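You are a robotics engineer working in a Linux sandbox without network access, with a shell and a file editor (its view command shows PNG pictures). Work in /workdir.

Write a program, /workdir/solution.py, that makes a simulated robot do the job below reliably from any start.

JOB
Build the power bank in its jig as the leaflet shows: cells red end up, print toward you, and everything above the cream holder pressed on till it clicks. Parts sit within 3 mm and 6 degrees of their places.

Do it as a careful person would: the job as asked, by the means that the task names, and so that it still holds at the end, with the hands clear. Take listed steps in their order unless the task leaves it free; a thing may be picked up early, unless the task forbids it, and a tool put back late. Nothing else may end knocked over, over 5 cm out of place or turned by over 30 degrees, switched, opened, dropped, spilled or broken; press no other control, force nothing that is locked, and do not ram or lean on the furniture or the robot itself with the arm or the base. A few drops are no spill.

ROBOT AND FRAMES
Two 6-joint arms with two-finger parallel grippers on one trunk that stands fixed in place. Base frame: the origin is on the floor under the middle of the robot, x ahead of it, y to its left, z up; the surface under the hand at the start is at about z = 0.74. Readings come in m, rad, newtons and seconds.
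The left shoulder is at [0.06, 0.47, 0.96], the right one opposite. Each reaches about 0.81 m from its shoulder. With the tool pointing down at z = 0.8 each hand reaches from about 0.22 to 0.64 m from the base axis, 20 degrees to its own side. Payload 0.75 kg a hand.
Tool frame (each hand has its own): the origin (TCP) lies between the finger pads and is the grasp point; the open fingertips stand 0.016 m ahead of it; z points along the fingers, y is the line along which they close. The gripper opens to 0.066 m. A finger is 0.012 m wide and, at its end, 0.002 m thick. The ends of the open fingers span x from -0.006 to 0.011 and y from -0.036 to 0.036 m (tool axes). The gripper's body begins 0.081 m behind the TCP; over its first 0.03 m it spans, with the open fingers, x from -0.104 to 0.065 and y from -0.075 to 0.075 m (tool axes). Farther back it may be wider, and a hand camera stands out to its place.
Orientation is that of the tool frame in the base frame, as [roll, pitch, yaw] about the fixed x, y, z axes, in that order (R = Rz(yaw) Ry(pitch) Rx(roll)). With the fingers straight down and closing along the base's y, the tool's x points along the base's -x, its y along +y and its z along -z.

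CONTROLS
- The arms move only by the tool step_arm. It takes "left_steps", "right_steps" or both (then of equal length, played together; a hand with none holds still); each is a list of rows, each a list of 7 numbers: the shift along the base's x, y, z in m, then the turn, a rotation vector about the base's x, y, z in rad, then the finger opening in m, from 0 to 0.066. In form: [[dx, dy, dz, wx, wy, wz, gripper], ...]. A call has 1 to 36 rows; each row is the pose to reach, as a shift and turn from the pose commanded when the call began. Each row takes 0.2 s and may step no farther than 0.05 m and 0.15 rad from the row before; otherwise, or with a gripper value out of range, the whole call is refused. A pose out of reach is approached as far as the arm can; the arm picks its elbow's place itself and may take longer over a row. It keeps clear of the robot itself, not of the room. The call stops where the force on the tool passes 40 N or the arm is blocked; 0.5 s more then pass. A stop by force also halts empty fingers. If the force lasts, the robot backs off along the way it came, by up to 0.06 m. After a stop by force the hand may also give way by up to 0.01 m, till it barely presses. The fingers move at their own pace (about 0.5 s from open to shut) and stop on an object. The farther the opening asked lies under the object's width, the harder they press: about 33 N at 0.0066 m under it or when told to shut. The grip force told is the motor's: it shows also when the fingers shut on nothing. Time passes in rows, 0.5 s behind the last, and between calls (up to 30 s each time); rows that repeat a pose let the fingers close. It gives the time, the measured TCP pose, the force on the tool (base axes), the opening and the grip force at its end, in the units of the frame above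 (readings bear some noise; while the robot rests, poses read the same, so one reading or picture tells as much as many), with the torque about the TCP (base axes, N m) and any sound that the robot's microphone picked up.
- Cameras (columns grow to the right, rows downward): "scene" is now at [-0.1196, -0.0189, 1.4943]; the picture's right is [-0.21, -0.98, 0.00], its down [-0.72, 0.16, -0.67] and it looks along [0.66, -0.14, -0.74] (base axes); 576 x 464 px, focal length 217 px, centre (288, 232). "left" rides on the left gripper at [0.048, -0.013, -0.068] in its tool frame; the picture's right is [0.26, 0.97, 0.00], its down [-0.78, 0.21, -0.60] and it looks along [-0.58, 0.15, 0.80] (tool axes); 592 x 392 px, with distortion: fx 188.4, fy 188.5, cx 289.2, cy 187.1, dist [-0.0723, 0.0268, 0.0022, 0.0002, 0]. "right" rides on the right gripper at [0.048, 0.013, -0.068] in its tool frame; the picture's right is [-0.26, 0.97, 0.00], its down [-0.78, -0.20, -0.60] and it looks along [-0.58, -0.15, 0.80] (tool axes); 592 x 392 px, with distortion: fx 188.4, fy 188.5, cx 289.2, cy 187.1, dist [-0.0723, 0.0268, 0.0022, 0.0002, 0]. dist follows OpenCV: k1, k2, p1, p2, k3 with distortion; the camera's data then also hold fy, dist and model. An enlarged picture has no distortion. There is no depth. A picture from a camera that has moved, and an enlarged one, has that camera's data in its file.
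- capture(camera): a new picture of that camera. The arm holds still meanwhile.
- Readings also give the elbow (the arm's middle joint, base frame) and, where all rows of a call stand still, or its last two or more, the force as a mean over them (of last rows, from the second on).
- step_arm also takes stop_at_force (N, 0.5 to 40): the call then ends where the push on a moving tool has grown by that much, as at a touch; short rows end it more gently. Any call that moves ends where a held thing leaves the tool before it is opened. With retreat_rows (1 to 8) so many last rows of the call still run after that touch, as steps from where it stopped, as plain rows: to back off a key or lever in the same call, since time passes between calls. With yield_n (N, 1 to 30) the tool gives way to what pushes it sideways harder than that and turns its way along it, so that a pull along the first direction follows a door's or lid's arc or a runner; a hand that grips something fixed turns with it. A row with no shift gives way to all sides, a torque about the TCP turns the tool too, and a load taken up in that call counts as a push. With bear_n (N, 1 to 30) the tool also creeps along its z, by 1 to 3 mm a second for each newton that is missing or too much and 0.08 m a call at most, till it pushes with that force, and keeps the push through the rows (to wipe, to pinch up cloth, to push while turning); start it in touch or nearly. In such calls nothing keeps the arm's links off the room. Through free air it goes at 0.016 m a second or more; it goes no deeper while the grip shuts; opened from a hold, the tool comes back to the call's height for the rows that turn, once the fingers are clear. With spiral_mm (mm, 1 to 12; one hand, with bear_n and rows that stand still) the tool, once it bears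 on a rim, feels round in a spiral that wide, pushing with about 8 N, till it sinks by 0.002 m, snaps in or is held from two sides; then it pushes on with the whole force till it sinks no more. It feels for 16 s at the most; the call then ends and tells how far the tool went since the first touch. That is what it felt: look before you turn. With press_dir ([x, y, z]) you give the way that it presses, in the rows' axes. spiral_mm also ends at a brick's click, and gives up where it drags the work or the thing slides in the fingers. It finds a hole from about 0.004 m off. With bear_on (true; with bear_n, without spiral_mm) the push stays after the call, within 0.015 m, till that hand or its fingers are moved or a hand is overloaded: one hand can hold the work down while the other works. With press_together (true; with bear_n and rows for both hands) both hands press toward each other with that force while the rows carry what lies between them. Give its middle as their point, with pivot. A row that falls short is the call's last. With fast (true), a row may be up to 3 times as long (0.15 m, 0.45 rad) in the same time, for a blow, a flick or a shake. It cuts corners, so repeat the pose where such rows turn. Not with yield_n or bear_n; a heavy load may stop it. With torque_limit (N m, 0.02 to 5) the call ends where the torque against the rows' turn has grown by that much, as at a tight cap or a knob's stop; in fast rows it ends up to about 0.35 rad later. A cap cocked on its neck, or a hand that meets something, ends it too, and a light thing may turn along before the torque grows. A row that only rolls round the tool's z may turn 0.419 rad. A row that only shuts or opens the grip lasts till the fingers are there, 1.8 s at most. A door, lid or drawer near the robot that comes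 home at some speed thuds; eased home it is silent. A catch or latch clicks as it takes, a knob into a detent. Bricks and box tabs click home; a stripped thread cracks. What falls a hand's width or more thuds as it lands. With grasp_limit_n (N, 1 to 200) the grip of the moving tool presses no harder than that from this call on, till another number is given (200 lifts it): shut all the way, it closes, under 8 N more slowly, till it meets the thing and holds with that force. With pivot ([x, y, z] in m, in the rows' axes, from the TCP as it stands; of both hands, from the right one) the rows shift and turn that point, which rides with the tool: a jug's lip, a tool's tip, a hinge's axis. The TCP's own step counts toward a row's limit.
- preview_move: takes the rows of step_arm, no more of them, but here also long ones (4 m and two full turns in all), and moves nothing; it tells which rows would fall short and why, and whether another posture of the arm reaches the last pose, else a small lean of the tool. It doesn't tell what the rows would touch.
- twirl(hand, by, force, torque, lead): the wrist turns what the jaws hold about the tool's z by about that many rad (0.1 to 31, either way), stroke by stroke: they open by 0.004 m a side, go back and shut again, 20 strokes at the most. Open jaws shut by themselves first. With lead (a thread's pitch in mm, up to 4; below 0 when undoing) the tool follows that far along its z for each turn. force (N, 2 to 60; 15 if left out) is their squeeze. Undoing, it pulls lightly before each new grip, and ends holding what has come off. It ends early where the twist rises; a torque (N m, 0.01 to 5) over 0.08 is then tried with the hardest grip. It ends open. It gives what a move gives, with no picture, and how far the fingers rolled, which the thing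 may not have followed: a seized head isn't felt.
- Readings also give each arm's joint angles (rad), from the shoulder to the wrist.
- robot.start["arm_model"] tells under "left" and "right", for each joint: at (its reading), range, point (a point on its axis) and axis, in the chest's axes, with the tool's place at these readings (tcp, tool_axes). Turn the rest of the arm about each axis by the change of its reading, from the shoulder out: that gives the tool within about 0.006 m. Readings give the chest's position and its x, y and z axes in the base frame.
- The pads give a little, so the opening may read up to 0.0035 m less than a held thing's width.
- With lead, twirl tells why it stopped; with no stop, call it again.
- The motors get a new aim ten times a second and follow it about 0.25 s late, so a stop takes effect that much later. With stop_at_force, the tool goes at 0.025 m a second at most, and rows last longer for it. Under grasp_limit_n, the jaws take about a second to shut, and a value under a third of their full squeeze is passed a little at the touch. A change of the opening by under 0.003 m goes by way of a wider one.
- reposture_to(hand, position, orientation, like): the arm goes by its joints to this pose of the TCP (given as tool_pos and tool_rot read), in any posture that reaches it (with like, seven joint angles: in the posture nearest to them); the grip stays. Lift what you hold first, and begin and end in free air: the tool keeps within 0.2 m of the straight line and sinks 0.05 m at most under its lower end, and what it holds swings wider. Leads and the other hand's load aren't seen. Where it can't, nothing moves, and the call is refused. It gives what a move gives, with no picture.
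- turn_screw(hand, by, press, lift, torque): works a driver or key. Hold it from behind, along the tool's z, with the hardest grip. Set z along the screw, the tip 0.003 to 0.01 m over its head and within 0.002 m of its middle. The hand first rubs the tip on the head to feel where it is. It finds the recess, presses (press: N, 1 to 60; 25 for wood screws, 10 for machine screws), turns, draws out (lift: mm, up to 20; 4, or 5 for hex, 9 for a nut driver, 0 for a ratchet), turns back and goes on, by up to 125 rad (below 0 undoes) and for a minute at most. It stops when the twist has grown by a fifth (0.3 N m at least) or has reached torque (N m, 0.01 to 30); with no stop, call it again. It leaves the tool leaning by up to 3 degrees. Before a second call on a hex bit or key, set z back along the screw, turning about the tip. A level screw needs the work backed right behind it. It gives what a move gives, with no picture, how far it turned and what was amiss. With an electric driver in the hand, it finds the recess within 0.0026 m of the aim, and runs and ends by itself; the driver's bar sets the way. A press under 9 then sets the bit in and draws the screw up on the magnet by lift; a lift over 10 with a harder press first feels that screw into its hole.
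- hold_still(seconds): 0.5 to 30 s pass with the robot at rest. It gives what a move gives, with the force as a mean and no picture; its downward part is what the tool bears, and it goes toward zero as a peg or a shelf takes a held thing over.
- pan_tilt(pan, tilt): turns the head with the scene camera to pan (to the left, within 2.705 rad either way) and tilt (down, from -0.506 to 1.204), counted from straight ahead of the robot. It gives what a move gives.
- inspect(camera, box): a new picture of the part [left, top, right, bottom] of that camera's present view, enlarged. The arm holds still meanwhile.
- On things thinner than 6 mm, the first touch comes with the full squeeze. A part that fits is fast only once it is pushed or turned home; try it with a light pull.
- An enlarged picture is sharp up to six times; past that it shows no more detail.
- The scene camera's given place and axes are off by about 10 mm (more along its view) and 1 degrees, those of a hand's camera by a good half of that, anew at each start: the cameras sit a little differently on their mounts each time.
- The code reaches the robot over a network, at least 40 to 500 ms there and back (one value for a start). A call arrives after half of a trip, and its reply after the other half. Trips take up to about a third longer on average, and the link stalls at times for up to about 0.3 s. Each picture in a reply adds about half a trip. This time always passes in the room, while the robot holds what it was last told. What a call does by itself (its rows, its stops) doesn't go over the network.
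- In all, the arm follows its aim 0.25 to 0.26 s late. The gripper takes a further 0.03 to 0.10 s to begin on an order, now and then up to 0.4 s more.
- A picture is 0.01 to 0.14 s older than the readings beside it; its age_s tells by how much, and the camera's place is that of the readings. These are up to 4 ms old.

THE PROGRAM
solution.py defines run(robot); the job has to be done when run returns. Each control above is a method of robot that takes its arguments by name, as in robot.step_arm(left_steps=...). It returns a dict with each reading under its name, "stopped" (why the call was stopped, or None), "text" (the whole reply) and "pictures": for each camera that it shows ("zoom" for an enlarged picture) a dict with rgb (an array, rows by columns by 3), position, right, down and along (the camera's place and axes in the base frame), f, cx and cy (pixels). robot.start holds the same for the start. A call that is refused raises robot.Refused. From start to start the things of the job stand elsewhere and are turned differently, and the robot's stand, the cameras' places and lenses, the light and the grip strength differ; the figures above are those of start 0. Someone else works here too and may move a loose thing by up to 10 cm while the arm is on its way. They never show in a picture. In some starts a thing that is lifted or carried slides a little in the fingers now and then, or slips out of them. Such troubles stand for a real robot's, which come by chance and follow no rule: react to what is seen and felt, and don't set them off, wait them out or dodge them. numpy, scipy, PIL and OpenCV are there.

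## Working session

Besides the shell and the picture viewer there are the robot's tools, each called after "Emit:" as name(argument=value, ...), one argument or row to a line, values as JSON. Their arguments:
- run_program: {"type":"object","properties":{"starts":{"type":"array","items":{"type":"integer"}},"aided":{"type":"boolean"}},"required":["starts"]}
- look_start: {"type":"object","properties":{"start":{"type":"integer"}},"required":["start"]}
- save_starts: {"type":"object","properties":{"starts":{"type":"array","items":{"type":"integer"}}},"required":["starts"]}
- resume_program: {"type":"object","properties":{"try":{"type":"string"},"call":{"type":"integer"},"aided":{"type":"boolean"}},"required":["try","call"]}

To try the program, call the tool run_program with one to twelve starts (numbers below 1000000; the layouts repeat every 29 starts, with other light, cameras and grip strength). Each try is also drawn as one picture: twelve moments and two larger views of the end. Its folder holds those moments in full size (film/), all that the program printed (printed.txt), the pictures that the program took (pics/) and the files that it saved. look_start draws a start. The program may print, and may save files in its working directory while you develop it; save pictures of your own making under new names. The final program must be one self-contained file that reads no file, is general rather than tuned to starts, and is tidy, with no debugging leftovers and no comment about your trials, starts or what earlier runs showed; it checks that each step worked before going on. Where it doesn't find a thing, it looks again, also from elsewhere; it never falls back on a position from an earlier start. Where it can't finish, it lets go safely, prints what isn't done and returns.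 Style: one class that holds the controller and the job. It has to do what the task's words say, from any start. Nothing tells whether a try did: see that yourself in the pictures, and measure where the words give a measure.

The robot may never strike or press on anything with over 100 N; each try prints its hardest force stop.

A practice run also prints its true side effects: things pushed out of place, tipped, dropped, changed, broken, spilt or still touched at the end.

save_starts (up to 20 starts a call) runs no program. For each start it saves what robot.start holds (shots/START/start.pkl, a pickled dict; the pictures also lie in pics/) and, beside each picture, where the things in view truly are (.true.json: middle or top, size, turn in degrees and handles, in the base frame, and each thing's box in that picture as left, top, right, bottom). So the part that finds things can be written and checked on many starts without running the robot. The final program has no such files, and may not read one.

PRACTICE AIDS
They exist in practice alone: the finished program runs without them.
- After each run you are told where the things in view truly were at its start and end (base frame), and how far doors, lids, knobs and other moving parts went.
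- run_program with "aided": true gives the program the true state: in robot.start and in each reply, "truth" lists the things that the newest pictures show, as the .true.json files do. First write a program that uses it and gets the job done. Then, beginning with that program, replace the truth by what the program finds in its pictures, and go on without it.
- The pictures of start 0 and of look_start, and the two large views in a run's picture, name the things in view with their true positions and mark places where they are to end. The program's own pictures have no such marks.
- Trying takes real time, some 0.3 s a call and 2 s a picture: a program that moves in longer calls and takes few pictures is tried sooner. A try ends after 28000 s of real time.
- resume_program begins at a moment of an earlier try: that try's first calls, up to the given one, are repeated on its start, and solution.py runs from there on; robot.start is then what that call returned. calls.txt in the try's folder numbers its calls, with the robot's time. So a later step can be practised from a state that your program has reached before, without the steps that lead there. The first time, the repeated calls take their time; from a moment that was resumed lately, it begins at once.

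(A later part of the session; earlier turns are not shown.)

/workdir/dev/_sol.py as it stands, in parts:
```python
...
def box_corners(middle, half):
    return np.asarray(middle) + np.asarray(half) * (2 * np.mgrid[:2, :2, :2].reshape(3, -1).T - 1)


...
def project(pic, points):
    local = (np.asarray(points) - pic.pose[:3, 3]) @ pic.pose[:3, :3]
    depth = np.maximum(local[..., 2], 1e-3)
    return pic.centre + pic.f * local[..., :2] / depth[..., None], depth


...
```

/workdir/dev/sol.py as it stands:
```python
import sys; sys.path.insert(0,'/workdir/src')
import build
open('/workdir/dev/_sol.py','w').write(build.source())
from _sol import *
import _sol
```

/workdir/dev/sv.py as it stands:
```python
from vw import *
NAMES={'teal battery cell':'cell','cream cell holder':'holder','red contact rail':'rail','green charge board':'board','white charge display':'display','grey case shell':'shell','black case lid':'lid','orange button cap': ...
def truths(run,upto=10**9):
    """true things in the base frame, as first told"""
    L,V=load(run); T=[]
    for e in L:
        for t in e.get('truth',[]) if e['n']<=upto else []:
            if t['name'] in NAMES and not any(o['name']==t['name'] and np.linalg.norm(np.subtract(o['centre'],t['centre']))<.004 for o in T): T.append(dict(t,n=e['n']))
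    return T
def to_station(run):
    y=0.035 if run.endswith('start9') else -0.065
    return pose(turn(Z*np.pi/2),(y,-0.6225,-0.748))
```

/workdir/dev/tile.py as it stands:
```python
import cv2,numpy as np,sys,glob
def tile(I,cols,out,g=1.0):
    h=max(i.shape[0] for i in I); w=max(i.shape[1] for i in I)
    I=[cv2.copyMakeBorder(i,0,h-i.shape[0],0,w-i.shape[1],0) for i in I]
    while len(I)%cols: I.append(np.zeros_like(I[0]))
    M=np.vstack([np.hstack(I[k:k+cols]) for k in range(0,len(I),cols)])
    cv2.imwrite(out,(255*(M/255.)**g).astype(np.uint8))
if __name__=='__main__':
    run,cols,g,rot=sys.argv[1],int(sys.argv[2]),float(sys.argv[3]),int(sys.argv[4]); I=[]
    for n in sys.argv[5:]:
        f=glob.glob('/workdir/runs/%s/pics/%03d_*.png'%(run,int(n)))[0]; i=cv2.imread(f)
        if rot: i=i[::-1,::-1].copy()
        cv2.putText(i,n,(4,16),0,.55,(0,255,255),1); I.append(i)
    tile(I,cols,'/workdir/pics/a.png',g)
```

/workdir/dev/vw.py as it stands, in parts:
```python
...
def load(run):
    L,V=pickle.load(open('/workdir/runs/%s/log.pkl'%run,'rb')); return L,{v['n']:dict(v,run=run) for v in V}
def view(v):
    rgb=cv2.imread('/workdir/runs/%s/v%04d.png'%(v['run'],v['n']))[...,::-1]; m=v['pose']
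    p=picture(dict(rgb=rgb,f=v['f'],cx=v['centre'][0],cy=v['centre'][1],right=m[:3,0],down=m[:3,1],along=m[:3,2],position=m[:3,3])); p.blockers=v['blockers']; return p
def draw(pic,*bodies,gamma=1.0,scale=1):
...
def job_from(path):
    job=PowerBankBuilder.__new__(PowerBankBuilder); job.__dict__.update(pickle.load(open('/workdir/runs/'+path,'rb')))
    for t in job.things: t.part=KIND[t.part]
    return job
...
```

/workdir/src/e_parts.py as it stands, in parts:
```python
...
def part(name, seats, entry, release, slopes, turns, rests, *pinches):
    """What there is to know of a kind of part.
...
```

View /workdir/pics/a.png

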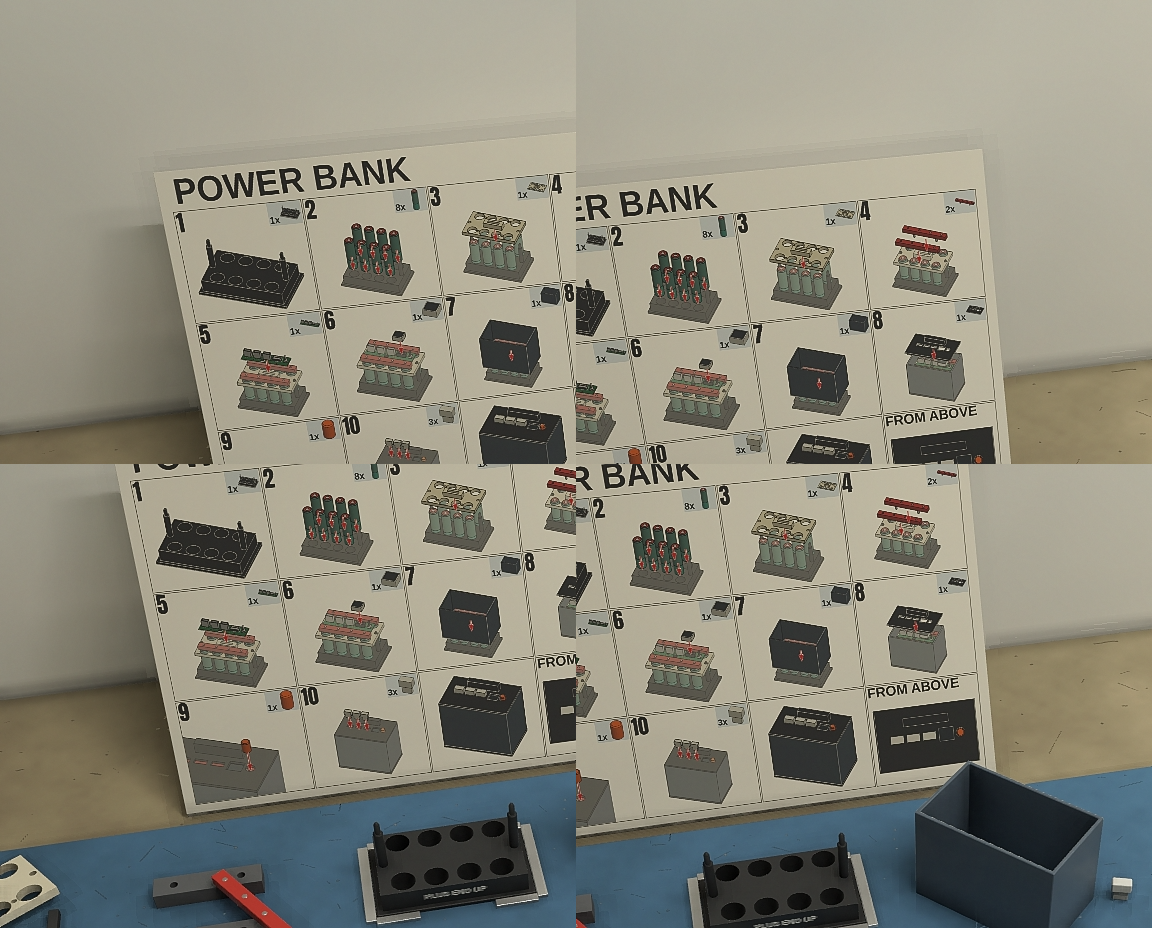

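Emit:
run_program(
  starts=[10,11,12,13,14,15,16,17,18,2,4,8],
  aided=true,
)

```text
start 10: the program ran to its end; ended at 168 s after 100 calls; force stops 0; side effects: none; picture: runs/029_start10/film.png
truly, at the start (base frame, m): teal battery cell middle [0.448, 0.295, 0.78], turned 90.0 degrees; teal battery cell middle [0.448, 0.243, 0.78], turned 130.0 degrees; teal battery cell middle [0.448, 0.191, 0.78], turned 170.0 degrees; teal battery cell middle [0.309, 0.049, 0.772], turned -161.0 degrees; teal battery cell middle [0.533, 0.331, 0.78], turned 21.0 degrees; teal battery cell middle [0.721, 0.238, 0.78], turned -120.0 degrees; teal battery cell middle [0.7, 0.174, 0.78], turned 16.0 degrees; teal battery cell middle [0.694, 0.133, 0.78], turned 29.0 degrees; cream cell holder middle [0.608, 0.27, 0.763], turned -90.0 degrees; red contact rail middle [0.489, -0.122, 0.754], turned -107.0 degrees; red contact rail middle [0.411, -0.019, 0.754], turned 133.0 degrees; green charge board middle [0.524, -0.211, 0.76], turned -19.0 degrees; white charge display middle [0.355, -0.395, 0.748], turned -112.0 degrees; grey case shell middle [0.364, -0.238, 0.789], turned -67.0 degrees; black case lid middle [0.668, -0.345, 0.759], turned 89.0 degrees; orange button cap middle [0.507, -0.43, 0.755], turned 65.0 degrees
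truly, at the end (base frame, m): teal battery cell middle [0.448, 0.295, 0.78], turned 90.0 degrees; teal battery cell middle [0.448, 0.243, 0.78], turned 130.0 degrees; teal battery cell middle [0.448, 0.191, 0.78], turned 170.0 degrees; teal battery cell middle [0.309, 0.049, 0.772], turned -161.0 degrees; teal battery cell middle [0.533, 0.331, 0.78], turned 21.0 degrees; teal battery cell middle [0.721, 0.238, 0.78], turned -120.0 degrees; teal battery cell middle [0.7, 0.174, 0.78], turned 16.0 degrees; teal battery cell middle [0.694, 0.133, 0.78], turned 29.0 degrees; cream cell holder middle [0.608, 0.27, 0.763], turned -90.0 degrees; red contact rail middle [0.489, -0.122, 0.754], turned -107.0 degrees; red contact rail middle [0.411, -0.019, 0.754], turned 133.0 degrees; green charge board middle [0.524, -0.211, 0.76], turned -19.0 degrees; white charge display middle [0.355, -0.395, 0.748], turned -112.0 degrees; grey case shell middle [0.364, -0.238, 0.789], turned -67.0 degrees; black case lid middle [0.668, -0.345, 0.759], turned 89.0 degrees; orange button cap middle [0.507, -0.43, 0.755], turned 65.0 degrees
searching cell 73
found 18 missing ['cell'] call 73 cpu 19
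unfaced []
calls 100 pics 48 real 229 s cpu 33

start 11: the program ran to its end; ended at 159 s after 101 calls; force stops 0; side effects: none; picture: runs/029_start11/film.png
truly, at the start (base frame, m): teal battery cell middle [0.448, 0.295, 0.78], turned 90.0 degrees; teal battery cell middle [0.448, 0.243, 0.78], turned 130.0 degrees; teal battery cell middle [0.448, 0.191, 0.78], turned 170.0 degrees; teal battery cell middle [0.335, -0.028, 0.772], turned 149.0 degrees; teal battery cell middle [0.63, 0.394, 0.772], turned -65.0 degrees; teal battery cell middle [0.538, 0.229, 0.78], turned 67.0 degrees; teal battery cell middle [0.513, 0.191, 0.78], turned -30.0 degrees; teal battery cell middle [0.513, 0.139, 0.78], turned 10.0 degrees; cream cell holder middle [0.608, 0.27, 0.763], turned -90.0 degrees; red contact rail middle [0.583, 0.125, 0.76], turned -90.0 degrees; red contact rail middle [0.701, 0.142, 0.754], turned -106.0 degrees; green charge board middle [0.395, -0.001, 0.752], turned 106.0 degrees; white charge display middle [0.39, -0.437, 0.749], turned 169.0 degrees; grey case shell middle [0.53, -0.437, 0.792], turned 89.0 degrees; black case lid middle [0.707, -0.383, 0.759], turned 126.0 degrees; orange button cap middle [0.418, -0.361, 0.755], turned -10.0 degrees
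truly, at the end (base frame, m): teal battery cell middle [0.448, 0.295, 0.78], turned 90.0 degrees; teal battery cell middle [0.448, 0.243, 0.78], turned 130.0 degrees; teal battery cell middle [0.448, 0.191, 0.78], turned 170.0 degrees; teal battery cell middle [0.335, -0.028, 0.772], turned 149.0 degrees; teal battery cell middle [0.63, 0.394, 0.772], turned -65.0 degrees; teal battery cell middle [0.538, 0.229, 0.78], turned 67.0 degrees; teal battery cell middle [0.513, 0.191, 0.78], turned -30.0 degrees; teal battery cell middle [0.513, 0.139, 0.78], turned 10.0 degrees; cream cell holder middle [0.608, 0.27, 0.763], turned -90.0 degrees; red contact rail middle [0.583, 0.125, 0.76], turned -90.0 degrees; red contact rail middle [0.701, 0.142, 0.754], turned -106.0 degrees; green charge board middle [0.395, -0.001, 0.752], turned 106.0 degrees; white charge display middle [0.39, -0.437, 0.749], turned 169.0 degrees; grey case shell middle [0.53, -0.437, 0.792], turned 89.0 degrees; black case lid middle [0.707, -0.383, 0.759], turned 126.0 degrees; orange button cap middle [0.418, -0.361, 0.755], turned -10.0 degrees
searching display 57
searching plug 76
found 18 missing ['plug'] call 76 cpu 23
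unfaced []
calls 101 pics 47 real 238 s cpu 37

start 12: the program ran to its end; ended at 146 s after 100 calls; force stops 0; side effects: none; picture: runs/029_start12/film.png
truly, at the start (base frame, m): teal battery cell middle [0.391, 0.378, 0.772], turned -102.0 degrees; teal battery cell middle [0.448, 0.243, 0.78], turned 130.0 degrees; teal battery cell middle [0.372, 0.156, 0.749], turned -91.0 degrees; teal battery cell middle [0.347, -0.013, 0.772], turned -26.0 degrees; teal battery cell middle [0.573, 0.4, 0.772], turned 155.0 degrees; teal battery cell middle [0.714, 0.253, 0.78], turned -32.0 degrees; teal battery cell middle [0.513, 0.191, 0.78], turned -30.0 degrees; teal battery cell middle [0.541, 0.132, 0.78], turned -85.0 degrees; cream cell holder middle [0.641, 0.278, 0.763], turned 94.0 degrees; red contact rail middle [0.531, 0.052, 0.754], turned -71.0 degrees; red contact rail middle [0.409, 0.089, 0.754], turned 13.0 degrees; green charge board middle [0.506, -0.147, 0.759], turned 6.0 degrees; white charge display middle [0.702, -0.263, 0.756], turned -13.0 degrees; grey case shell middle [0.356, -0.347, 0.789], turned 141.0 degrees; black case lid middle [0.351, -0.185, 0.755], turned 143.0 degrees; white dust plug middle [0.477, -0.441, 0.758], turned 120.0 degrees
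truly, at the end (base frame, m): teal battery cell middle [0.391, 0.378, 0.772], turned -102.0 degrees; teal battery cell middle [0.448, 0.243, 0.78], turned 130.0 degrees; teal battery cell middle [0.372, 0.156, 0.749], turned -91.0 degrees; teal battery cell middle [0.347, -0.013, 0.772], turned -26.0 degrees; teal battery cell middle [0.573, 0.4, 0.772], turned 155.0 degrees; teal battery cell middle [0.714, 0.253, 0.78], turned -32.0 degrees; teal battery cell middle [0.513, 0.191, 0.78], turned -30.0 degrees; teal battery cell middle [0.541, 0.132, 0.78], turned -85.0 degrees; cream cell holder middle [0.641, 0.278, 0.763], turned 94.0 degrees; red contact rail middle [0.531, 0.052, 0.754], turned -71.0 degrees; red contact rail middle [0.409, 0.089, 0.754], turned 13.0 degrees; green charge board middle [0.506, -0.147, 0.759], turned 6.0 degrees; grey case shell middle [0.356, -0.347, 0.789], turned 141.0 degrees; black case lid middle [0.351, -0.185, 0.755], turned 143.0 degrees; orange button cap middle [0.735, -0.344, 0.745], turned -90.0 degrees; white dust plug middle [0.477, -0.441, 0.758], turned 120.0 degrees
searching cell 70
found 18 missing ['cell'] call 70 cpu 15
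unfaced []
calls 100 pics 48 real 206 s cpu 29

start 13: the program ran to its end; ended at 159 s after 99 calls; force stops 0; side effects: none; picture: runs/029_start13/film.png
truly, at the start (base frame, m): teal battery cell middle [0.589, 0.422, 0.772], turned 48.0 degrees; teal battery cell middle [0.473, 0.31, 0.78], turned 82.0 degrees; teal battery cell middle [0.448, 0.191, 0.78], turned 170.0 degrees; teal battery cell middle [0.394, 0.002, 0.772], turned 103.0 degrees; teal battery cell middle [0.667, 0.386, 0.772], turned 131.0 degrees; teal battery cell middle [0.513, 0.243, 0.78], turned -70.0 degrees; teal battery cell middle [0.513, 0.191, 0.78], turned -30.0 degrees; teal battery cell middle [0.694, 0.159, 0.78], turned 78.0 degrees; cream cell holder middle [0.608, 0.27, 0.763], turned -90.0 degrees; red contact rail middle [0.507, -0.08, 0.754], turned 102.0 degrees; red contact rail middle [0.718, 0.234, 0.754], turned 17.0 degrees; green charge board middle [0.376, 0.318, 0.753], turned -158.0 degrees; white charge display middle [0.641, -0.163, 0.756], turned -169.0 degrees; grey case shell middle [0.376, -0.137, 0.789], turned -79.0 degrees; black case lid middle [0.59, -0.35, 0.759], turned -89.0 degrees; white dust plug middle [0.344, 0.009, 0.75], turned 103.0 degrees
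truly, at the end (base frame, m): teal battery cell middle [0.589, 0.422, 0.772], turned 48.0 degrees; teal battery cell middle [0.473, 0.31, 0.78], turned 82.0 degrees; teal battery cell middle [0.448, 0.191, 0.78], turned 170.0 degrees; teal battery cell middle [0.394, 0.002, 0.772], turned 103.0 degrees; teal battery cell middle [0.667, 0.386, 0.772], turned 131.0 degrees; teal battery cell middle [0.513, 0.243, 0.78], turned -70.0 degrees; teal battery cell middle [0.513, 0.191, 0.78], turned -30.0 degrees; teal battery cell middle [0.694, 0.159, 0.78], turned 78.0 degrees; cream cell holder middle [0.608, 0.27, 0.763], turned -90.0 degrees; red contact rail middle [0.507, -0.08, 0.754], turned 102.0 degrees; red contact rail middle [0.718, 0.234, 0.754], turned 17.0 degrees; green charge board middle [0.376, 0.318, 0.753], turned -158.0 degrees; white charge display middle [0.641, -0.163, 0.756], turned -169.0 degrees; grey case shell middle [0.376, -0.137, 0.789], turned -79.0 degrees; black case lid middle [0.59, -0.35, 0.759], turned -89.0 degrees; orange button cap middle [0.7, -0.338, 0.755], turned 52.0 degrees
found 19 missing [] call 72 cpu 23
unfaced []
calls 99 pics 46 real 224 s cpu 37

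start 14: the program ran to its end; ended at 154 s after 89 calls; force stops 0; side effects: none; picture: runs/029_start14/film.png
truly, at the start (base frame, m): teal battery cell middle [0.564, 0.394, 0.772], turned -54.0 degrees; teal battery cell middle [0.448, 0.243, 0.78], turned 130.0 degrees; teal battery cell middle [0.448, 0.191, 0.78], turned 170.0 degrees; teal battery cell middle [0.433, 0.071, 0.78], turned 75.0 degrees; teal battery cell middle [0.546, 0.328, 0.78], turned 117.0 degrees; teal battery cell middle [0.698, 0.231, 0.78], turned -92.0 degrees; teal battery cell middle [0.513, 0.191, 0.78], turned -30.0 degrees; teal battery cell middle [0.513, 0.139, 0.78], turned 10.0 degrees; cream cell holder middle [0.608, 0.27, 0.763], turned -90.0 degrees; red contact rail middle [0.529, 0.067, 0.754], turned -14.0 degrees; red contact rail middle [0.361, 0.196, 0.75], turned 120.0 degrees; green charge board middle [0.356, -0.034, 0.752], turned 148.0 degrees; grey case shell middle [0.592, -0.235, 0.792], turned -140.0 degrees; black case lid middle [0.371, -0.286, 0.756], turned -74.0 degrees; white dust plug middle [0.483, -0.488, 0.75], turned -78.0 degrees; white dust plug middle [0.415, -0.423, 0.758], turned -154.0 degrees
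truly, at the end (base frame, m): teal battery cell middle [0.564, 0.394, 0.772], turned -54.0 degrees; teal battery cell middle [0.448, 0.243, 0.78], turned 130.0 degrees; teal battery cell middle [0.448, 0.191, 0.78], turned 170.0 degrees; teal battery cell middle [0.433, 0.071, 0.78], turned 75.0 degrees; teal battery cell middle [0.546, 0.328, 0.78], turned 117.0 degrees; teal battery cell middle [0.698, 0.231, 0.78], turned -92.0 degrees; teal battery cell middle [0.513, 0.191, 0.78], turned -30.0 degrees; teal battery cell middle [0.513, 0.139, 0.78], turned 10.0 degrees; cream cell holder middle [0.608, 0.27, 0.763], turned -90.0 degrees; red contact rail middle [0.529, 0.067, 0.754], turned -14.0 degrees; red contact rail middle [0.361, 0.196, 0.75], turned 120.0 degrees; green charge board middle [0.356, -0.034, 0.752], turned 148.0 degrees; grey case shell middle [0.592, -0.235, 0.792], turned -140.0 degrees; black case lid middle [0.371, -0.286, 0.756], turned -74.0 degrees; white dust plug middle [0.483, -0.488, 0.75], turned -78.0 degrees; white dust plug middle [0.415, -0.423, 0.758], turned -154.0 degrees
searching button 62
found 19 missing [] call 65 cpu 13
unfaced []
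calls 89 pics 43 real 210 s cpu 28

start 15: the program ran to its end; ended at 156 s after 90 calls; force stops 0; side effects: none; picture: runs/029_start15/film.png
truly, at the start (base frame, m): teal battery cell middle [0.561, 0.397, 0.772], turned 141.0 degrees; teal battery cell middle [0.448, 0.243, 0.78], turned 130.0 degrees; teal battery cell middle [0.448, 0.191, 0.78], turned 170.0 degrees; teal battery cell middle [0.326, -0.083, 0.772], turned 168.0 degrees; teal battery cell middle [0.612, 0.393, 0.772], turned -143.0 degrees; teal battery cell middle [0.539, 0.25, 0.78], turned 143.0 degrees; teal battery cell middle [0.701, 0.186, 0.78], turned 160.0 degrees; teal battery cell middle [0.513, 0.139, 0.78], turned 10.0 degrees; cream cell holder middle [0.608, 0.27, 0.763], turned -90.0 degrees; red contact rail middle [0.37, 0.037, 0.75], turned 46.0 degrees; red contact rail middle [0.531, 0.031, 0.754], turned 130.0 degrees; green charge board middle [0.382, -0.118, 0.752], turned 92.0 degrees; white charge display middle [0.447, -0.324, 0.756], turned 82.0 degrees; grey case shell middle [0.557, -0.235, 0.792], turned 38.0 degrees; black case lid middle [0.459, -0.47, 0.758], turned 45.0 degrees; orange button cap middle [0.371, -0.233, 0.747], turned 134.0 degrees
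truly, at the end (base frame, m): teal battery cell middle [0.561, 0.397, 0.772], turned 141.0 degrees; teal battery cell middle [0.448, 0.243, 0.78], turned 130.0 degrees; teal battery cell middle [0.448, 0.191, 0.78], turned 170.0 degrees; teal battery cell middle [0.326, -0.083, 0.772], turned 168.0 degrees; teal battery cell middle [0.612, 0.393, 0.772], turned -143.0 degrees; teal battery cell middle [0.539, 0.25, 0.78], turned 143.0 degrees; teal battery cell middle [0.701, 0.186, 0.78], turned 160.0 degrees; teal battery cell middle [0.513, 0.139, 0.78], turned 10.0 degrees; cream cell holder middle [0.608, 0.27, 0.763], turned -90.0 degrees; red contact rail middle [0.37, 0.037, 0.75], turned 46.0 degrees; red contact rail middle [0.531, 0.031, 0.754], turned 130.0 degrees; green charge board middle [0.382, -0.118, 0.752], turned 92.0 degrees; white charge display middle [0.447, -0.324, 0.756], turned 82.0 degrees; grey case shell middle [0.557, -0.235, 0.792], turned 38.0 degrees; black case lid middle [0.459, -0.47, 0.758], turned 45.0 degrees; orange button cap middle [0.371, -0.233, 0.747], turned 134.0 degrees
searching cell 62
found 18 missing ['cell'] call 62 cpu 15
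unfaced []
calls 90 pics 43 real 215 s cpu 30

start 16: the program ran to its end; ended at 146 s after 95 calls; force stops 0; side effects: none; picture: runs/029_start16/film.png
truly, at the start (base frame, m): teal battery cell middle [0.448, 0.295, 0.78], turned 90.0 degrees; teal battery cell middle [0.474, 0.244, 0.78], turned -176.0 degrees; teal battery cell middle [0.359, 0.108, 0.772], turned -141.0 degrees; teal battery cell middle [0.421, -0.172, 0.78], turned 84.0 degrees; teal battery cell middle [0.513, 0.295, 0.78], turned -110.0 degrees; teal battery cell middle [0.544, 0.239, 0.78], turned 120.0 degrees; teal battery cell middle [0.513, 0.191, 0.78], turned -30.0 degrees; teal battery cell middle [0.546, 0.122, 0.78], turned 147.0 degrees; cream cell holder middle [0.608, 0.27, 0.763], turned -90.0 degrees; red contact rail middle [0.356, 0.194, 0.75], turned 171.0 degrees; red contact rail middle [0.399, -0.007, 0.753], turned -33.0 degrees; green charge board middle [0.442, -0.077, 0.76], turned -179.0 degrees; white charge display middle [0.47, -0.376, 0.756], turned 9.0 degrees; grey case shell middle [0.632, -0.211, 0.792], turned -174.0 degrees; black case lid middle [0.724, -0.382, 0.759], turned 108.0 degrees; orange button cap middle [0.51, -0.2, 0.755], turned -120.0 degrees
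truly, at the end (base frame, m): teal battery cell middle [0.448, 0.295, 0.78], turned 90.0 degrees; teal battery cell middle [0.474, 0.244, 0.78], turned -176.0 degrees; teal battery cell middle [0.359, 0.108, 0.772], turned -141.0 degrees; teal battery cell middle [0.421, -0.172, 0.78], turned 84.0 degrees; teal battery cell middle [0.513, 0.295, 0.78], turned -110.0 degrees; teal battery cell middle [0.544, 0.239, 0.78], turned 120.0 degrees; teal battery cell middle [0.513, 0.191, 0.78], turned -30.0 degrees; teal battery cell middle [0.546, 0.122, 0.78], turned 147.0 degrees; cream cell holder middle [0.608, 0.27, 0.763], turned -90.0 degrees; red contact rail middle [0.356, 0.194, 0.75], turned 171.0 degrees; red contact rail middle [0.399, -0.007, 0.753], turned -33.0 degrees; green charge board middle [0.442, -0.077, 0.76], turned -179.0 degrees; white charge display middle [0.47, -0.376, 0.756], turned 9.0 degrees; grey case shell middle [0.632, -0.211, 0.792], turned -174.0 degrees; black case lid middle [0.724, -0.382, 0.759], turned 108.0 degrees; orange button cap middle [0.51, -0.2, 0.755], turned -120.0 degrees
searching cell 68
found 18 missing ['cell'] call 68 cpu 18
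unfaced []
calls 95 pics 45 real 211 s cpu 33

start 17: the program ran to its end; ended at 159 s after 90 calls; force stops 0; side effects: none; picture: runs/029_start17/film.png
truly, at the start (base frame, m): teal battery cell middle [0.448, 0.295, 0.78], turned 90.0 degrees; teal battery cell middle [0.448, 0.243, 0.78], turned 130.0 degrees; teal battery cell middle [0.448, 0.191, 0.78], turned 170.0 degrees; teal battery cell middle [0.41, 0.068, 0.78], turned -114.0 degrees; teal battery cell middle [0.548, 0.32, 0.78], turned -112.0 degrees; teal battery cell middle [0.635, 0.208, 0.78], turned -69.0 degrees; teal battery cell middle [0.684, 0.168, 0.78], turned -71.0 degrees; teal battery cell middle [0.549, 0.128, 0.78], turned -121.0 degrees; cream cell holder middle [0.628, 0.309, 0.762], turned -103.0 degrees; red contact rail middle [0.367, 0.181, 0.75], turned 122.0 degrees; red contact rail middle [0.656, 0.068, 0.754], turned 31.0 degrees; green charge board middle [0.414, -0.004, 0.761], turned 5.0 degrees; white charge display middle [0.568, 0.035, 0.756], turned 95.0 degrees; grey case shell middle [0.388, -0.341, 0.79], turned 64.0 degrees; black case lid middle [0.608, -0.43, 0.759], turned 63.0 degrees; white dust plug middle [0.351, -0.154, 0.75], turned 117.0 degrees
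truly, at the end (base frame, m): teal battery cell middle [0.448, 0.295, 0.78], turned 90.0 degrees; teal battery cell middle [0.448, 0.243, 0.78], turned 130.0 degrees; teal battery cell middle [0.448, 0.191, 0.78], turned 170.0 degrees; teal battery cell middle [0.41, 0.068, 0.78], turned -114.0 degrees; teal battery cell middle [0.548, 0.32, 0.78], turned -112.0 degrees; teal battery cell middle [0.635, 0.208, 0.78], turned -69.0 degrees; teal battery cell middle [0.684, 0.168, 0.78], turned -71.0 degrees; teal battery cell middle [0.549, 0.128, 0.78], turned -121.0 degrees; cream cell holder middle [0.628, 0.309, 0.762], turned -103.0 degrees; red contact rail middle [0.367, 0.181, 0.75], turned 122.0 degrees; red contact rail middle [0.656, 0.068, 0.754], turned 31.0 degrees; green charge board middle [0.414, -0.004, 0.761], turned 5.0 degrees; grey case shell middle [0.388, -0.341, 0.79], turned 64.0 degrees; black case lid middle [0.608, -0.43, 0.759], turned 63.0 degrees; orange button cap middle [0.554, -0.254, 0.755], turned -11.0 degrees; white dust plug middle [0.546, -0.215, 0.758], turned 116.0 degrees
found 19 missing [] call 63 cpu 17
unfaced []
calls 90 pics 43 real 217 s cpu 31

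start 18: the program ran to its end; ended at 260 s after 132 calls; force stops 0; side effects: none; picture: runs/029_start18/film.png
truly, at the start (base frame, m): teal battery cell middle [0.478, 0.308, 0.78], turned 161.0 degrees; teal battery cell middle [0.448, 0.243, 0.78], turned 130.0 degrees; teal battery cell middle [0.448, 0.191, 0.78], turned 170.0 degrees; teal battery cell middle [0.375, -0.094, 0.749], turned -90.0 degrees; teal battery cell middle [0.55, 0.313, 0.78], turned -150.0 degrees; teal battery cell middle [0.513, 0.243, 0.78], turned -70.0 degrees; teal battery cell middle [0.513, 0.191, 0.78], turned -30.0 degrees; teal battery cell middle [0.622, 0.127, 0.78], turned 160.0 degrees; cream cell holder middle [0.608, 0.27, 0.763], turned -90.0 degrees; red contact rail middle [0.54, -0.07, 0.754], turned -80.0 degrees; red contact rail middle [0.701, 0.29, 0.754], turned -72.0 degrees; green charge board middle [0.367, -0.019, 0.752], turned 121.0 degrees; white charge display middle [0.541, 0.039, 0.756], turned -99.0 degrees; grey case shell middle [0.728, -0.407, 0.791], turned 117.0 degrees; black case lid middle [0.477, -0.337, 0.759], turned 174.0 degrees; orange button cap middle [0.618, -0.409, 0.755], turned 161.0 degrees
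truly, at the end (base frame, m): teal battery cell middle [0.478, 0.308, 0.78], turned 161.0 degrees; teal battery cell middle [0.448, 0.243, 0.78], turned 130.0 degrees; teal battery cell middle [0.448, 0.191, 0.78], turned 170.0 degrees; teal battery cell middle [0.375, -0.094, 0.749], turned -90.0 degrees; teal battery cell middle [0.55, 0.313, 0.78], turned -150.0 degrees; teal battery cell middle [0.513, 0.243, 0.78], turned -70.0 degrees; teal battery cell middle [0.513, 0.191, 0.78], turned -30.0 degrees; teal battery cell middle [0.622, 0.127, 0.78], turned 160.0 degrees; cream cell holder middle [0.608, 0.27, 0.763], turned -90.0 degrees; red contact rail middle [0.54, -0.07, 0.754], turned -80.0 degrees; red contact rail middle [0.701, 0.29, 0.754], turned -72.0 degrees; green charge board middle [0.367, -0.019, 0.752], turned 121.0 degrees; white charge display middle [0.541, 0.039, 0.756], turned -99.0 degrees; grey case shell middle [0.728, -0.407, 0.791], turned 117.0 degrees; black case lid middle [0.477, -0.337, 0.759], turned 174.0 degrees; orange button cap middle [0.618, -0.409, 0.755], turned 161.0 degrees
searching display 68
found 19 missing [] call 105 cpu 35
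unfaced []
calls 132 pics 60 real 323 s cpu 50

start 2: the program ran to its end; ended at 159 s after 93 calls; force stops 0; side effects: none; picture: runs/029_start2/film.png
truly, at the start (base frame, m): teal battery cell middle [0.338, 0.352, 0.772], turned -177.0 degrees; teal battery cell middle [0.448, 0.243, 0.78], turned 130.0 degrees; teal battery cell middle [0.305, 0.192, 0.772], turned -135.0 degrees; teal battery cell middle [0.351, 0.022, 0.772], turned -81.0 degrees; teal battery cell middle [0.534, 0.376, 0.749], turned -180.0 degrees; teal battery cell middle [0.513, 0.243, 0.78], turned -70.0 degrees; teal battery cell middle [0.513, 0.191, 0.78], turned -30.0 degrees; teal battery cell middle [0.545, 0.142, 0.78], turned -145.0 degrees; cream cell holder middle [0.608, 0.27, 0.763], turned -90.0 degrees; red contact rail middle [0.552, 0.225, 0.754], turned -93.0 degrees; red contact rail middle [0.68, 0.13, 0.754], turned 118.0 degrees; green charge board middle [0.388, -0.068, 0.752], turned -97.0 degrees; white charge display middle [0.509, -0.052, 0.756], turned -120.0 degrees; grey case shell middle [0.579, -0.209, 0.792], turned 39.0 degrees; black case lid middle [0.654, -0.368, 0.759], turned 8.0 degrees; white dust plug middle [0.424, -0.273, 0.758], turned 38.0 degrees
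truly, at the end (base frame, m): teal battery cell middle [0.338, 0.352, 0.772], turned -177.0 degrees; teal battery cell middle [0.448, 0.243, 0.78], turned 130.0 degrees; teal battery cell middle [0.305, 0.192, 0.772], turned -135.0 degrees; teal battery cell middle [0.351, 0.022, 0.772], turned -81.0 degrees; teal battery cell middle [0.534, 0.376, 0.749], turned -180.0 degrees; teal battery cell middle [0.513, 0.243, 0.78], turned -70.0 degrees; teal battery cell middle [0.513, 0.191, 0.78], turned -30.0 degrees; teal battery cell middle [0.545, 0.142, 0.78], turned -145.0 degrees; cream cell holder middle [0.608, 0.27, 0.763], turned -90.0 degrees; red contact rail middle [0.552, 0.225, 0.754], turned -93.0 degrees; red contact rail middle [0.68, 0.13, 0.754], turned 118.0 degrees; green charge board middle [0.388, -0.068, 0.752], turned -97.0 degrees; white charge display middle [0.509, -0.052, 0.756], turned -120.0 degrees; grey case shell middle [0.579, -0.209, 0.792], turned 39.0 degrees; black case lid middle [0.654, -0.368, 0.759], turned 8.0 degrees; white dust plug middle [0.424, -0.273, 0.758], turned 38.0 degrees
searching cell 63
searching rail 63
searching button 63
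found 16 missing ['cell', 'rail'] call 65 cpu 14
unfaced []
calls 93 pics 44 real 220 s cpu 27

start 4: the program ran to its end; ended at 170 s after 95 calls; force stops 0; side effects: none; picture: runs/029_start4/film.png
truly, at the start (base frame, m): teal battery cell middle [0.458, 0.326, 0.78], turned -139.0 degrees; teal battery cell middle [0.448, 0.243, 0.78], turned 130.0 degrees; teal battery cell middle [0.448, 0.191, 0.78], turned 170.0 degrees; teal battery cell middle [0.332, 0.131, 0.772], turned 120.0 degrees; teal battery cell middle [0.546, 0.315, 0.78], turned -75.0 degrees; teal battery cell middle [0.701, 0.275, 0.78], turned 11.0 degrees; teal battery cell middle [0.513, 0.191, 0.78], turned -30.0 degrees; teal battery cell middle [0.559, 0.136, 0.78], turned -28.0 degrees; cream cell holder middle [0.608, 0.27, 0.763], turned -90.0 degrees; red contact rail middle [0.511, 0.002, 0.754], turned 75.0 degrees; red contact rail middle [0.549, -0.014, 0.754], turned 90.0 degrees; green charge board middle [0.364, -0.071, 0.752], turned -98.0 degrees; white charge display middle [0.35, -0.263, 0.748], turned -1.0 degrees; grey case shell middle [0.583, -0.23, 0.792], turned -77.0 degrees; black case lid middle [0.495, -0.388, 0.759], turned -46.0 degrees; white dust plug middle [0.524, -0.113, 0.758], turned -32.0 degrees
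truly, at the end (base frame, m): teal battery cell middle [0.458, 0.326, 0.78], turned -139.0 degrees; teal battery cell middle [0.448, 0.243, 0.78], turned 130.0 degrees; teal battery cell middle [0.448, 0.191, 0.78], turned 170.0 degrees; teal battery cell middle [0.332, 0.131, 0.772], turned 120.0 degrees; teal battery cell middle [0.546, 0.315, 0.78], turned -75.0 degrees; teal battery cell middle [0.701, 0.275, 0.78], turned 11.0 degrees; teal battery cell middle [0.513, 0.191, 0.78], turned -30.0 degrees; teal battery cell middle [0.559, 0.136, 0.78], turned -28.0 degrees; cream cell holder middle [0.608, 0.27, 0.763], turned -90.0 degrees; red contact rail middle [0.511, 0.002, 0.754], turned 75.0 degrees; red contact rail middle [0.549, -0.014, 0.754], turned 90.0 degrees; green charge board middle [0.364, -0.071, 0.752], turned -98.0 degrees; white charge display middle [0.35, -0.263, 0.748], turned -1.0 degrees; grey case shell middle [0.583, -0.23, 0.792], turned -77.0 degrees; black case lid middle [0.495, -0.388, 0.759], turned -46.0 degrees; orange button cap middle [0.554, -0.501, 0.747], turned -145.0 degrees
searching cell 69
found 18 missing ['cell'] call 69 cpu 18
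unfaced []
calls 95 pics 46 real 238 s cpu 32

start 8: the program ran to its end; ended at 207 s after 112 calls; force stops 0; side effects: none; picture: runs/029_start8/film.png
truly, at the start (base frame, m): teal battery cell middle [0.462, 0.325, 0.78], turned -146.0 degrees; teal battery cell middle [0.375, 0.272, 0.749], turned 90.0 degrees; teal battery cell middle [0.358, 0.191, 0.772], turned 56.0 degrees; teal battery cell middle [0.388, 0.123, 0.772], turned 136.0 degrees; teal battery cell middle [0.672, 0.295, 0.78], turned -104.0 degrees; teal battery cell middle [0.513, 0.243, 0.78], turned -70.0 degrees; teal battery cell middle [0.669, 0.171, 0.78], turned 128.0 degrees; teal battery cell middle [0.513, 0.139, 0.78], turned 10.0 degrees; cream cell holder middle [0.608, 0.27, 0.763], turned -90.0 degrees; red contact rail middle [0.37, 0.03, 0.75], turned 102.0 degrees; red contact rail middle [0.513, 0.051, 0.754], turned -72.0 degrees; green charge board middle [0.387, -0.092, 0.751], turned -70.0 degrees; white charge display middle [0.603, -0.284, 0.756], turned 105.0 degrees; grey case shell middle [0.371, -0.269, 0.788], turned -84.0 degrees; black case lid middle [0.547, -0.496, 0.756], turned 132.0 degrees; white dust plug middle [0.303, -0.404, 0.75], turned 76.0 degrees
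truly, at the end (base frame, m): teal battery cell middle [0.462, 0.325, 0.78], turned -146.0 degrees; teal battery cell middle [0.375, 0.272, 0.749], turned 90.0 degrees; teal battery cell middle [0.358, 0.191, 0.772], turned 56.0 degrees; teal battery cell middle [0.388, 0.123, 0.772], turned 136.0 degrees; teal battery cell middle [0.672, 0.295, 0.78], turned -104.0 degrees; teal battery cell middle [0.513, 0.243, 0.78], turned -70.0 degrees; teal battery cell middle [0.669, 0.171, 0.78], turned 128.0 degrees; teal battery cell middle [0.513, 0.139, 0.78], turned 10.0 degrees; cream cell holder middle [0.608, 0.27, 0.763], turned -90.0 degrees; red contact rail middle [0.37, 0.03, 0.75], turned 102.0 degrees; red contact rail middle [0.513, 0.051, 0.754], turned -72.0 degrees; green charge board middle [0.387, -0.092, 0.751], turned -70.0 degrees; white charge display middle [0.603, -0.284, 0.756], turned 105.0 degrees; grey case shell middle [0.371, -0.269, 0.788], turned -84.0 degrees; black case lid middle [0.547, -0.496, 0.756], turned 132.0 degrees; white dust plug middle [0.303, -0.404, 0.75], turned 76.0 degrees
searching cell 67
searching display 67
found 19 missing [] call 84 cpu 27
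unfaced []
calls 112 pics 52 real 271 s cpu 42
```

```bash
cd /workdir/dev; export OMP_NUM_THREADS=1; python3 cmp.py $(cd ../runs; ls -d 029*) | grep -v "FALSE? plug"; for s in 10 12 15 16 2 4; do echo "## $s"; grep -E "teal|red " ../runs/029_start$s/log.txt | awk '$(NF-1)<1.3 || $NF=="0.00"' | cut -c1-100; done; for s in 11 18 8; do echo "## $s"; grep -E "white" ../runs/029_start$s/log.txt | head -14| cut -c1-100; done
```

```text
## 029_start10 truths 16
   MISSED cell [-114. -314.   24.] tilt 0 n 1
## 029_start11 truths 16
   shell [374. -91.  41.] err [ 1.8  1.9 -3.4] dyaw 1 tilt 1/0 score 1.29 BAD
## 029_start12 truths 17
   cell [-316.   87.   35.] err [ 1.5 -4.3  2.6] dyaw 0 tilt 177/0 score 1.27 BAD
   MISSED cell [ -52. -276.   24.] tilt 0 n 1
## 029_start13 truths 17
## 029_start14 truths 18
   shell [172. -28.  41.] err [ 1.5  2.  -3. ] dyaw -0 tilt 1/0 score 1.37 BAD
## 029_start15 truths 16
   shell [170. -63.  39.] err [ 0.5  2.6 -4.7] dyaw 1 tilt 1/0 score 1.37 BAD
   MISSED cell [  18. -297.   24.] tilt 0 n 1
## 029_start16 truths 16
   rail [ -58. -222.    5.] err [-0.1  1.   0.4] dyaw 1 tilt 100/94 score 1.48 BAD
   MISSED cell [-173. -264.   24.] tilt 0 n 1
## 029_start17 truths 17
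   rail [-132.   35.    5.] err [ 0.9  1.7 -0.8] dyaw 1 tilt 70/90 score 1.23 BAD
## 029_start18 truths 16
## 029_start2 truths 17
   MISSED cell [-257. -318.   24.] tilt 0 n 1
   MISSED cell [ -87. -272.   24.] tilt 0 n 1
   MISSED rail [-290.  -70.    6.] tilt 90 n 1
## 029_start4 truths 17
   rail [-51. -73.   6.] err [0.2 0.4 0.2] dyaw -0 tilt 97/90 score 1.40 BAD
   rail [ -67. -111.    6.] err [0.2 0.6 0.1] dyaw -0 tilt 98/90 score 1.36 BAD
   MISSED cell [-196. -290.   24.] tilt 0 n 1
## 029_start8 truths 17
## 10
     scene teal 0.28 [-198.   74.   10.] 1.03 cell
     scene teal 0.21 [-111. -317.   10.] 1.09 cell
     scene red 0.18 [  53. -141.   10.] 1.26 rail
     left teal 0.29 [-197.   73.   10.] 1.18 cell
## 12
     scene teal 0.33 [-319.  100.   10.] 1.27 cell
     scene teal 0.20 [ -50. -280.   10.] 1.10 cell
## 15
     scene teal 0.16 [  21. -302.   10.] 0.89 cell
## 16
     scene teal 0.25 [-170. -264.   10.] 1.22 cell
## 2
     scene teal 0.38 [-313.  -95.   10.] 1.29 cell
     scene teal 0.37 [-261.  -95.   10.] 1.29 cell
     scene teal 0.33 [-416. -284.   10.] 1.29 cell
     scene teal 0.26 [-255. -319.   10.] 1.16 cell
     scene teal 0.20 [ -85. -274.   10.] 1.17 cell
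## 4
     scene teal 0.30 [-195. -292.   10.] 1.24 cell
## 11
     scene white 0.90 [-370.  -11.   10.] 0.37 display
     scene white 0.89 [-301.  -12.   10.] 0.74 plug
     scene white 0.87 [-285.  -24.   10.] 0.70 plug
     scene white 0.86 [-284.   -2.   10.] 0.66 plug
     scene white 0.79 [-106. -126.   10.] 1.34 plug
     scene white 0.77 [-16. -59.  10.] 1.26 plug
     scene white 0.77 [-336.  -33.   10.] 0.84 plug
     left white 0.78 [-105. -129.   10.] 1.44 plug
     left white 0.20 [ -43. -147.   10.] 0.84 plug
     left white 0.19 [ -63. -147.   10.] 0.78 plug
     left white 0.17 [ -83. -147.   10.] 0.78 plug
     left white 0.81 [-19. -59.  10.] 1.48 plug
     left white 0.16 [-73. -37.  10.] 0.71 plug
     left white 0.16 [ 46. -42.  10.] 0.69 display
## 18
     scene white 0.85 [178.  -0.  10.] 1.72 plug
     scene white 0.76 [-283.  -25.   10.] 0.87 plug
     scene white 0.75 [ 114. -303.   10.] 1.11 plug
     scene white 0.75 [-306.   -7.   10.] 0.22 plug
     scene white 0.75 [-377.  -10.   10.] 0.50 plug
     scene white 0.72 [-284.   -3.   10.] 0.69 plug
     scene white 0.71 [ 395. -104.   10.] 1.21 plug
     right white 0.81 [175.  -1.  10.] 1.64 plug
     left white 0.92 [-242.  131.   10.] 0.90 plug
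     left white 0.88 [-238.  151.   10.] 0.75 display
     left white 0.16 [-297.  -48.   10.] 0.00 
     right white 0.15 [397. -45.  10.] 0.00 
     right white 0.15 [399. -85.  10.] 0.00 
     right white 0.14 [398. -24.  10.] 0.00 
## 8
     scene white 0.94 [  32. -237.   10.] 0.80 plug
     scene white 0.93 [  12. -243.   10.] 0.91 plug
     scene white 0.88 [  -7. -251.   10.] 0.77 plug
     scene white 0.84 [  48. -225.   10.] 0.63 plug
     scene white 0.81 [ 229. -105.   10.] 1.53 plug
     scene white 0.78 [ 339. -319.   10.] 0.93 plug
     scene white 0.63 [300. 114.  10.] 1.15 plug
     right white 0.81 [ 227. -108.   10.] 1.54 plug
     left white 0.39 [-253. -261.   10.] 0.12 plug
     right white 0.77 [299. 116.  10.] 1.35 plug
     right white 0.58 [ 341. -319.   10.] 0.94 plug
     right white 0.35 [ 281. -246.   10.] 0.00 
     right white 0.35 [ 279. -220.   10.] 0.45 plug
     right white 0.60 [ 341. -320.   10.] 0.99 plug
```

```bash
cd /workdir/dev; export OMP_NUM_THREADS=1; rm -f ../pics/a.png; python3 - <<'E'
from vw import *
ims=[]
for run,ns in (('029_start18',(47,48,49)),('029_start11',(47,48,49)),('029_start8',(47,48,49))):
    L,V=load(run); sc=[n for n in V if V[n]['arm'] is None and n>44][:3]; job=job_from(run+'/final.pkl')
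    for n in sc:
        p=view(V[n]); im=draw(p,*[(t.part.shape,t.pose) for t in job.things],gamma=.8)
        c=project(p,box_corners((0,.17,.16),(.22,.05,.168)))[0]
        cv2.polylines(im,[cv2.convexHull(c.astype(np.int32))],True,(0,0,255),1)
        ims.append(im)
tile(ims,3,'/workdir/pics/a.png')
E
```

```text
(no output)
```

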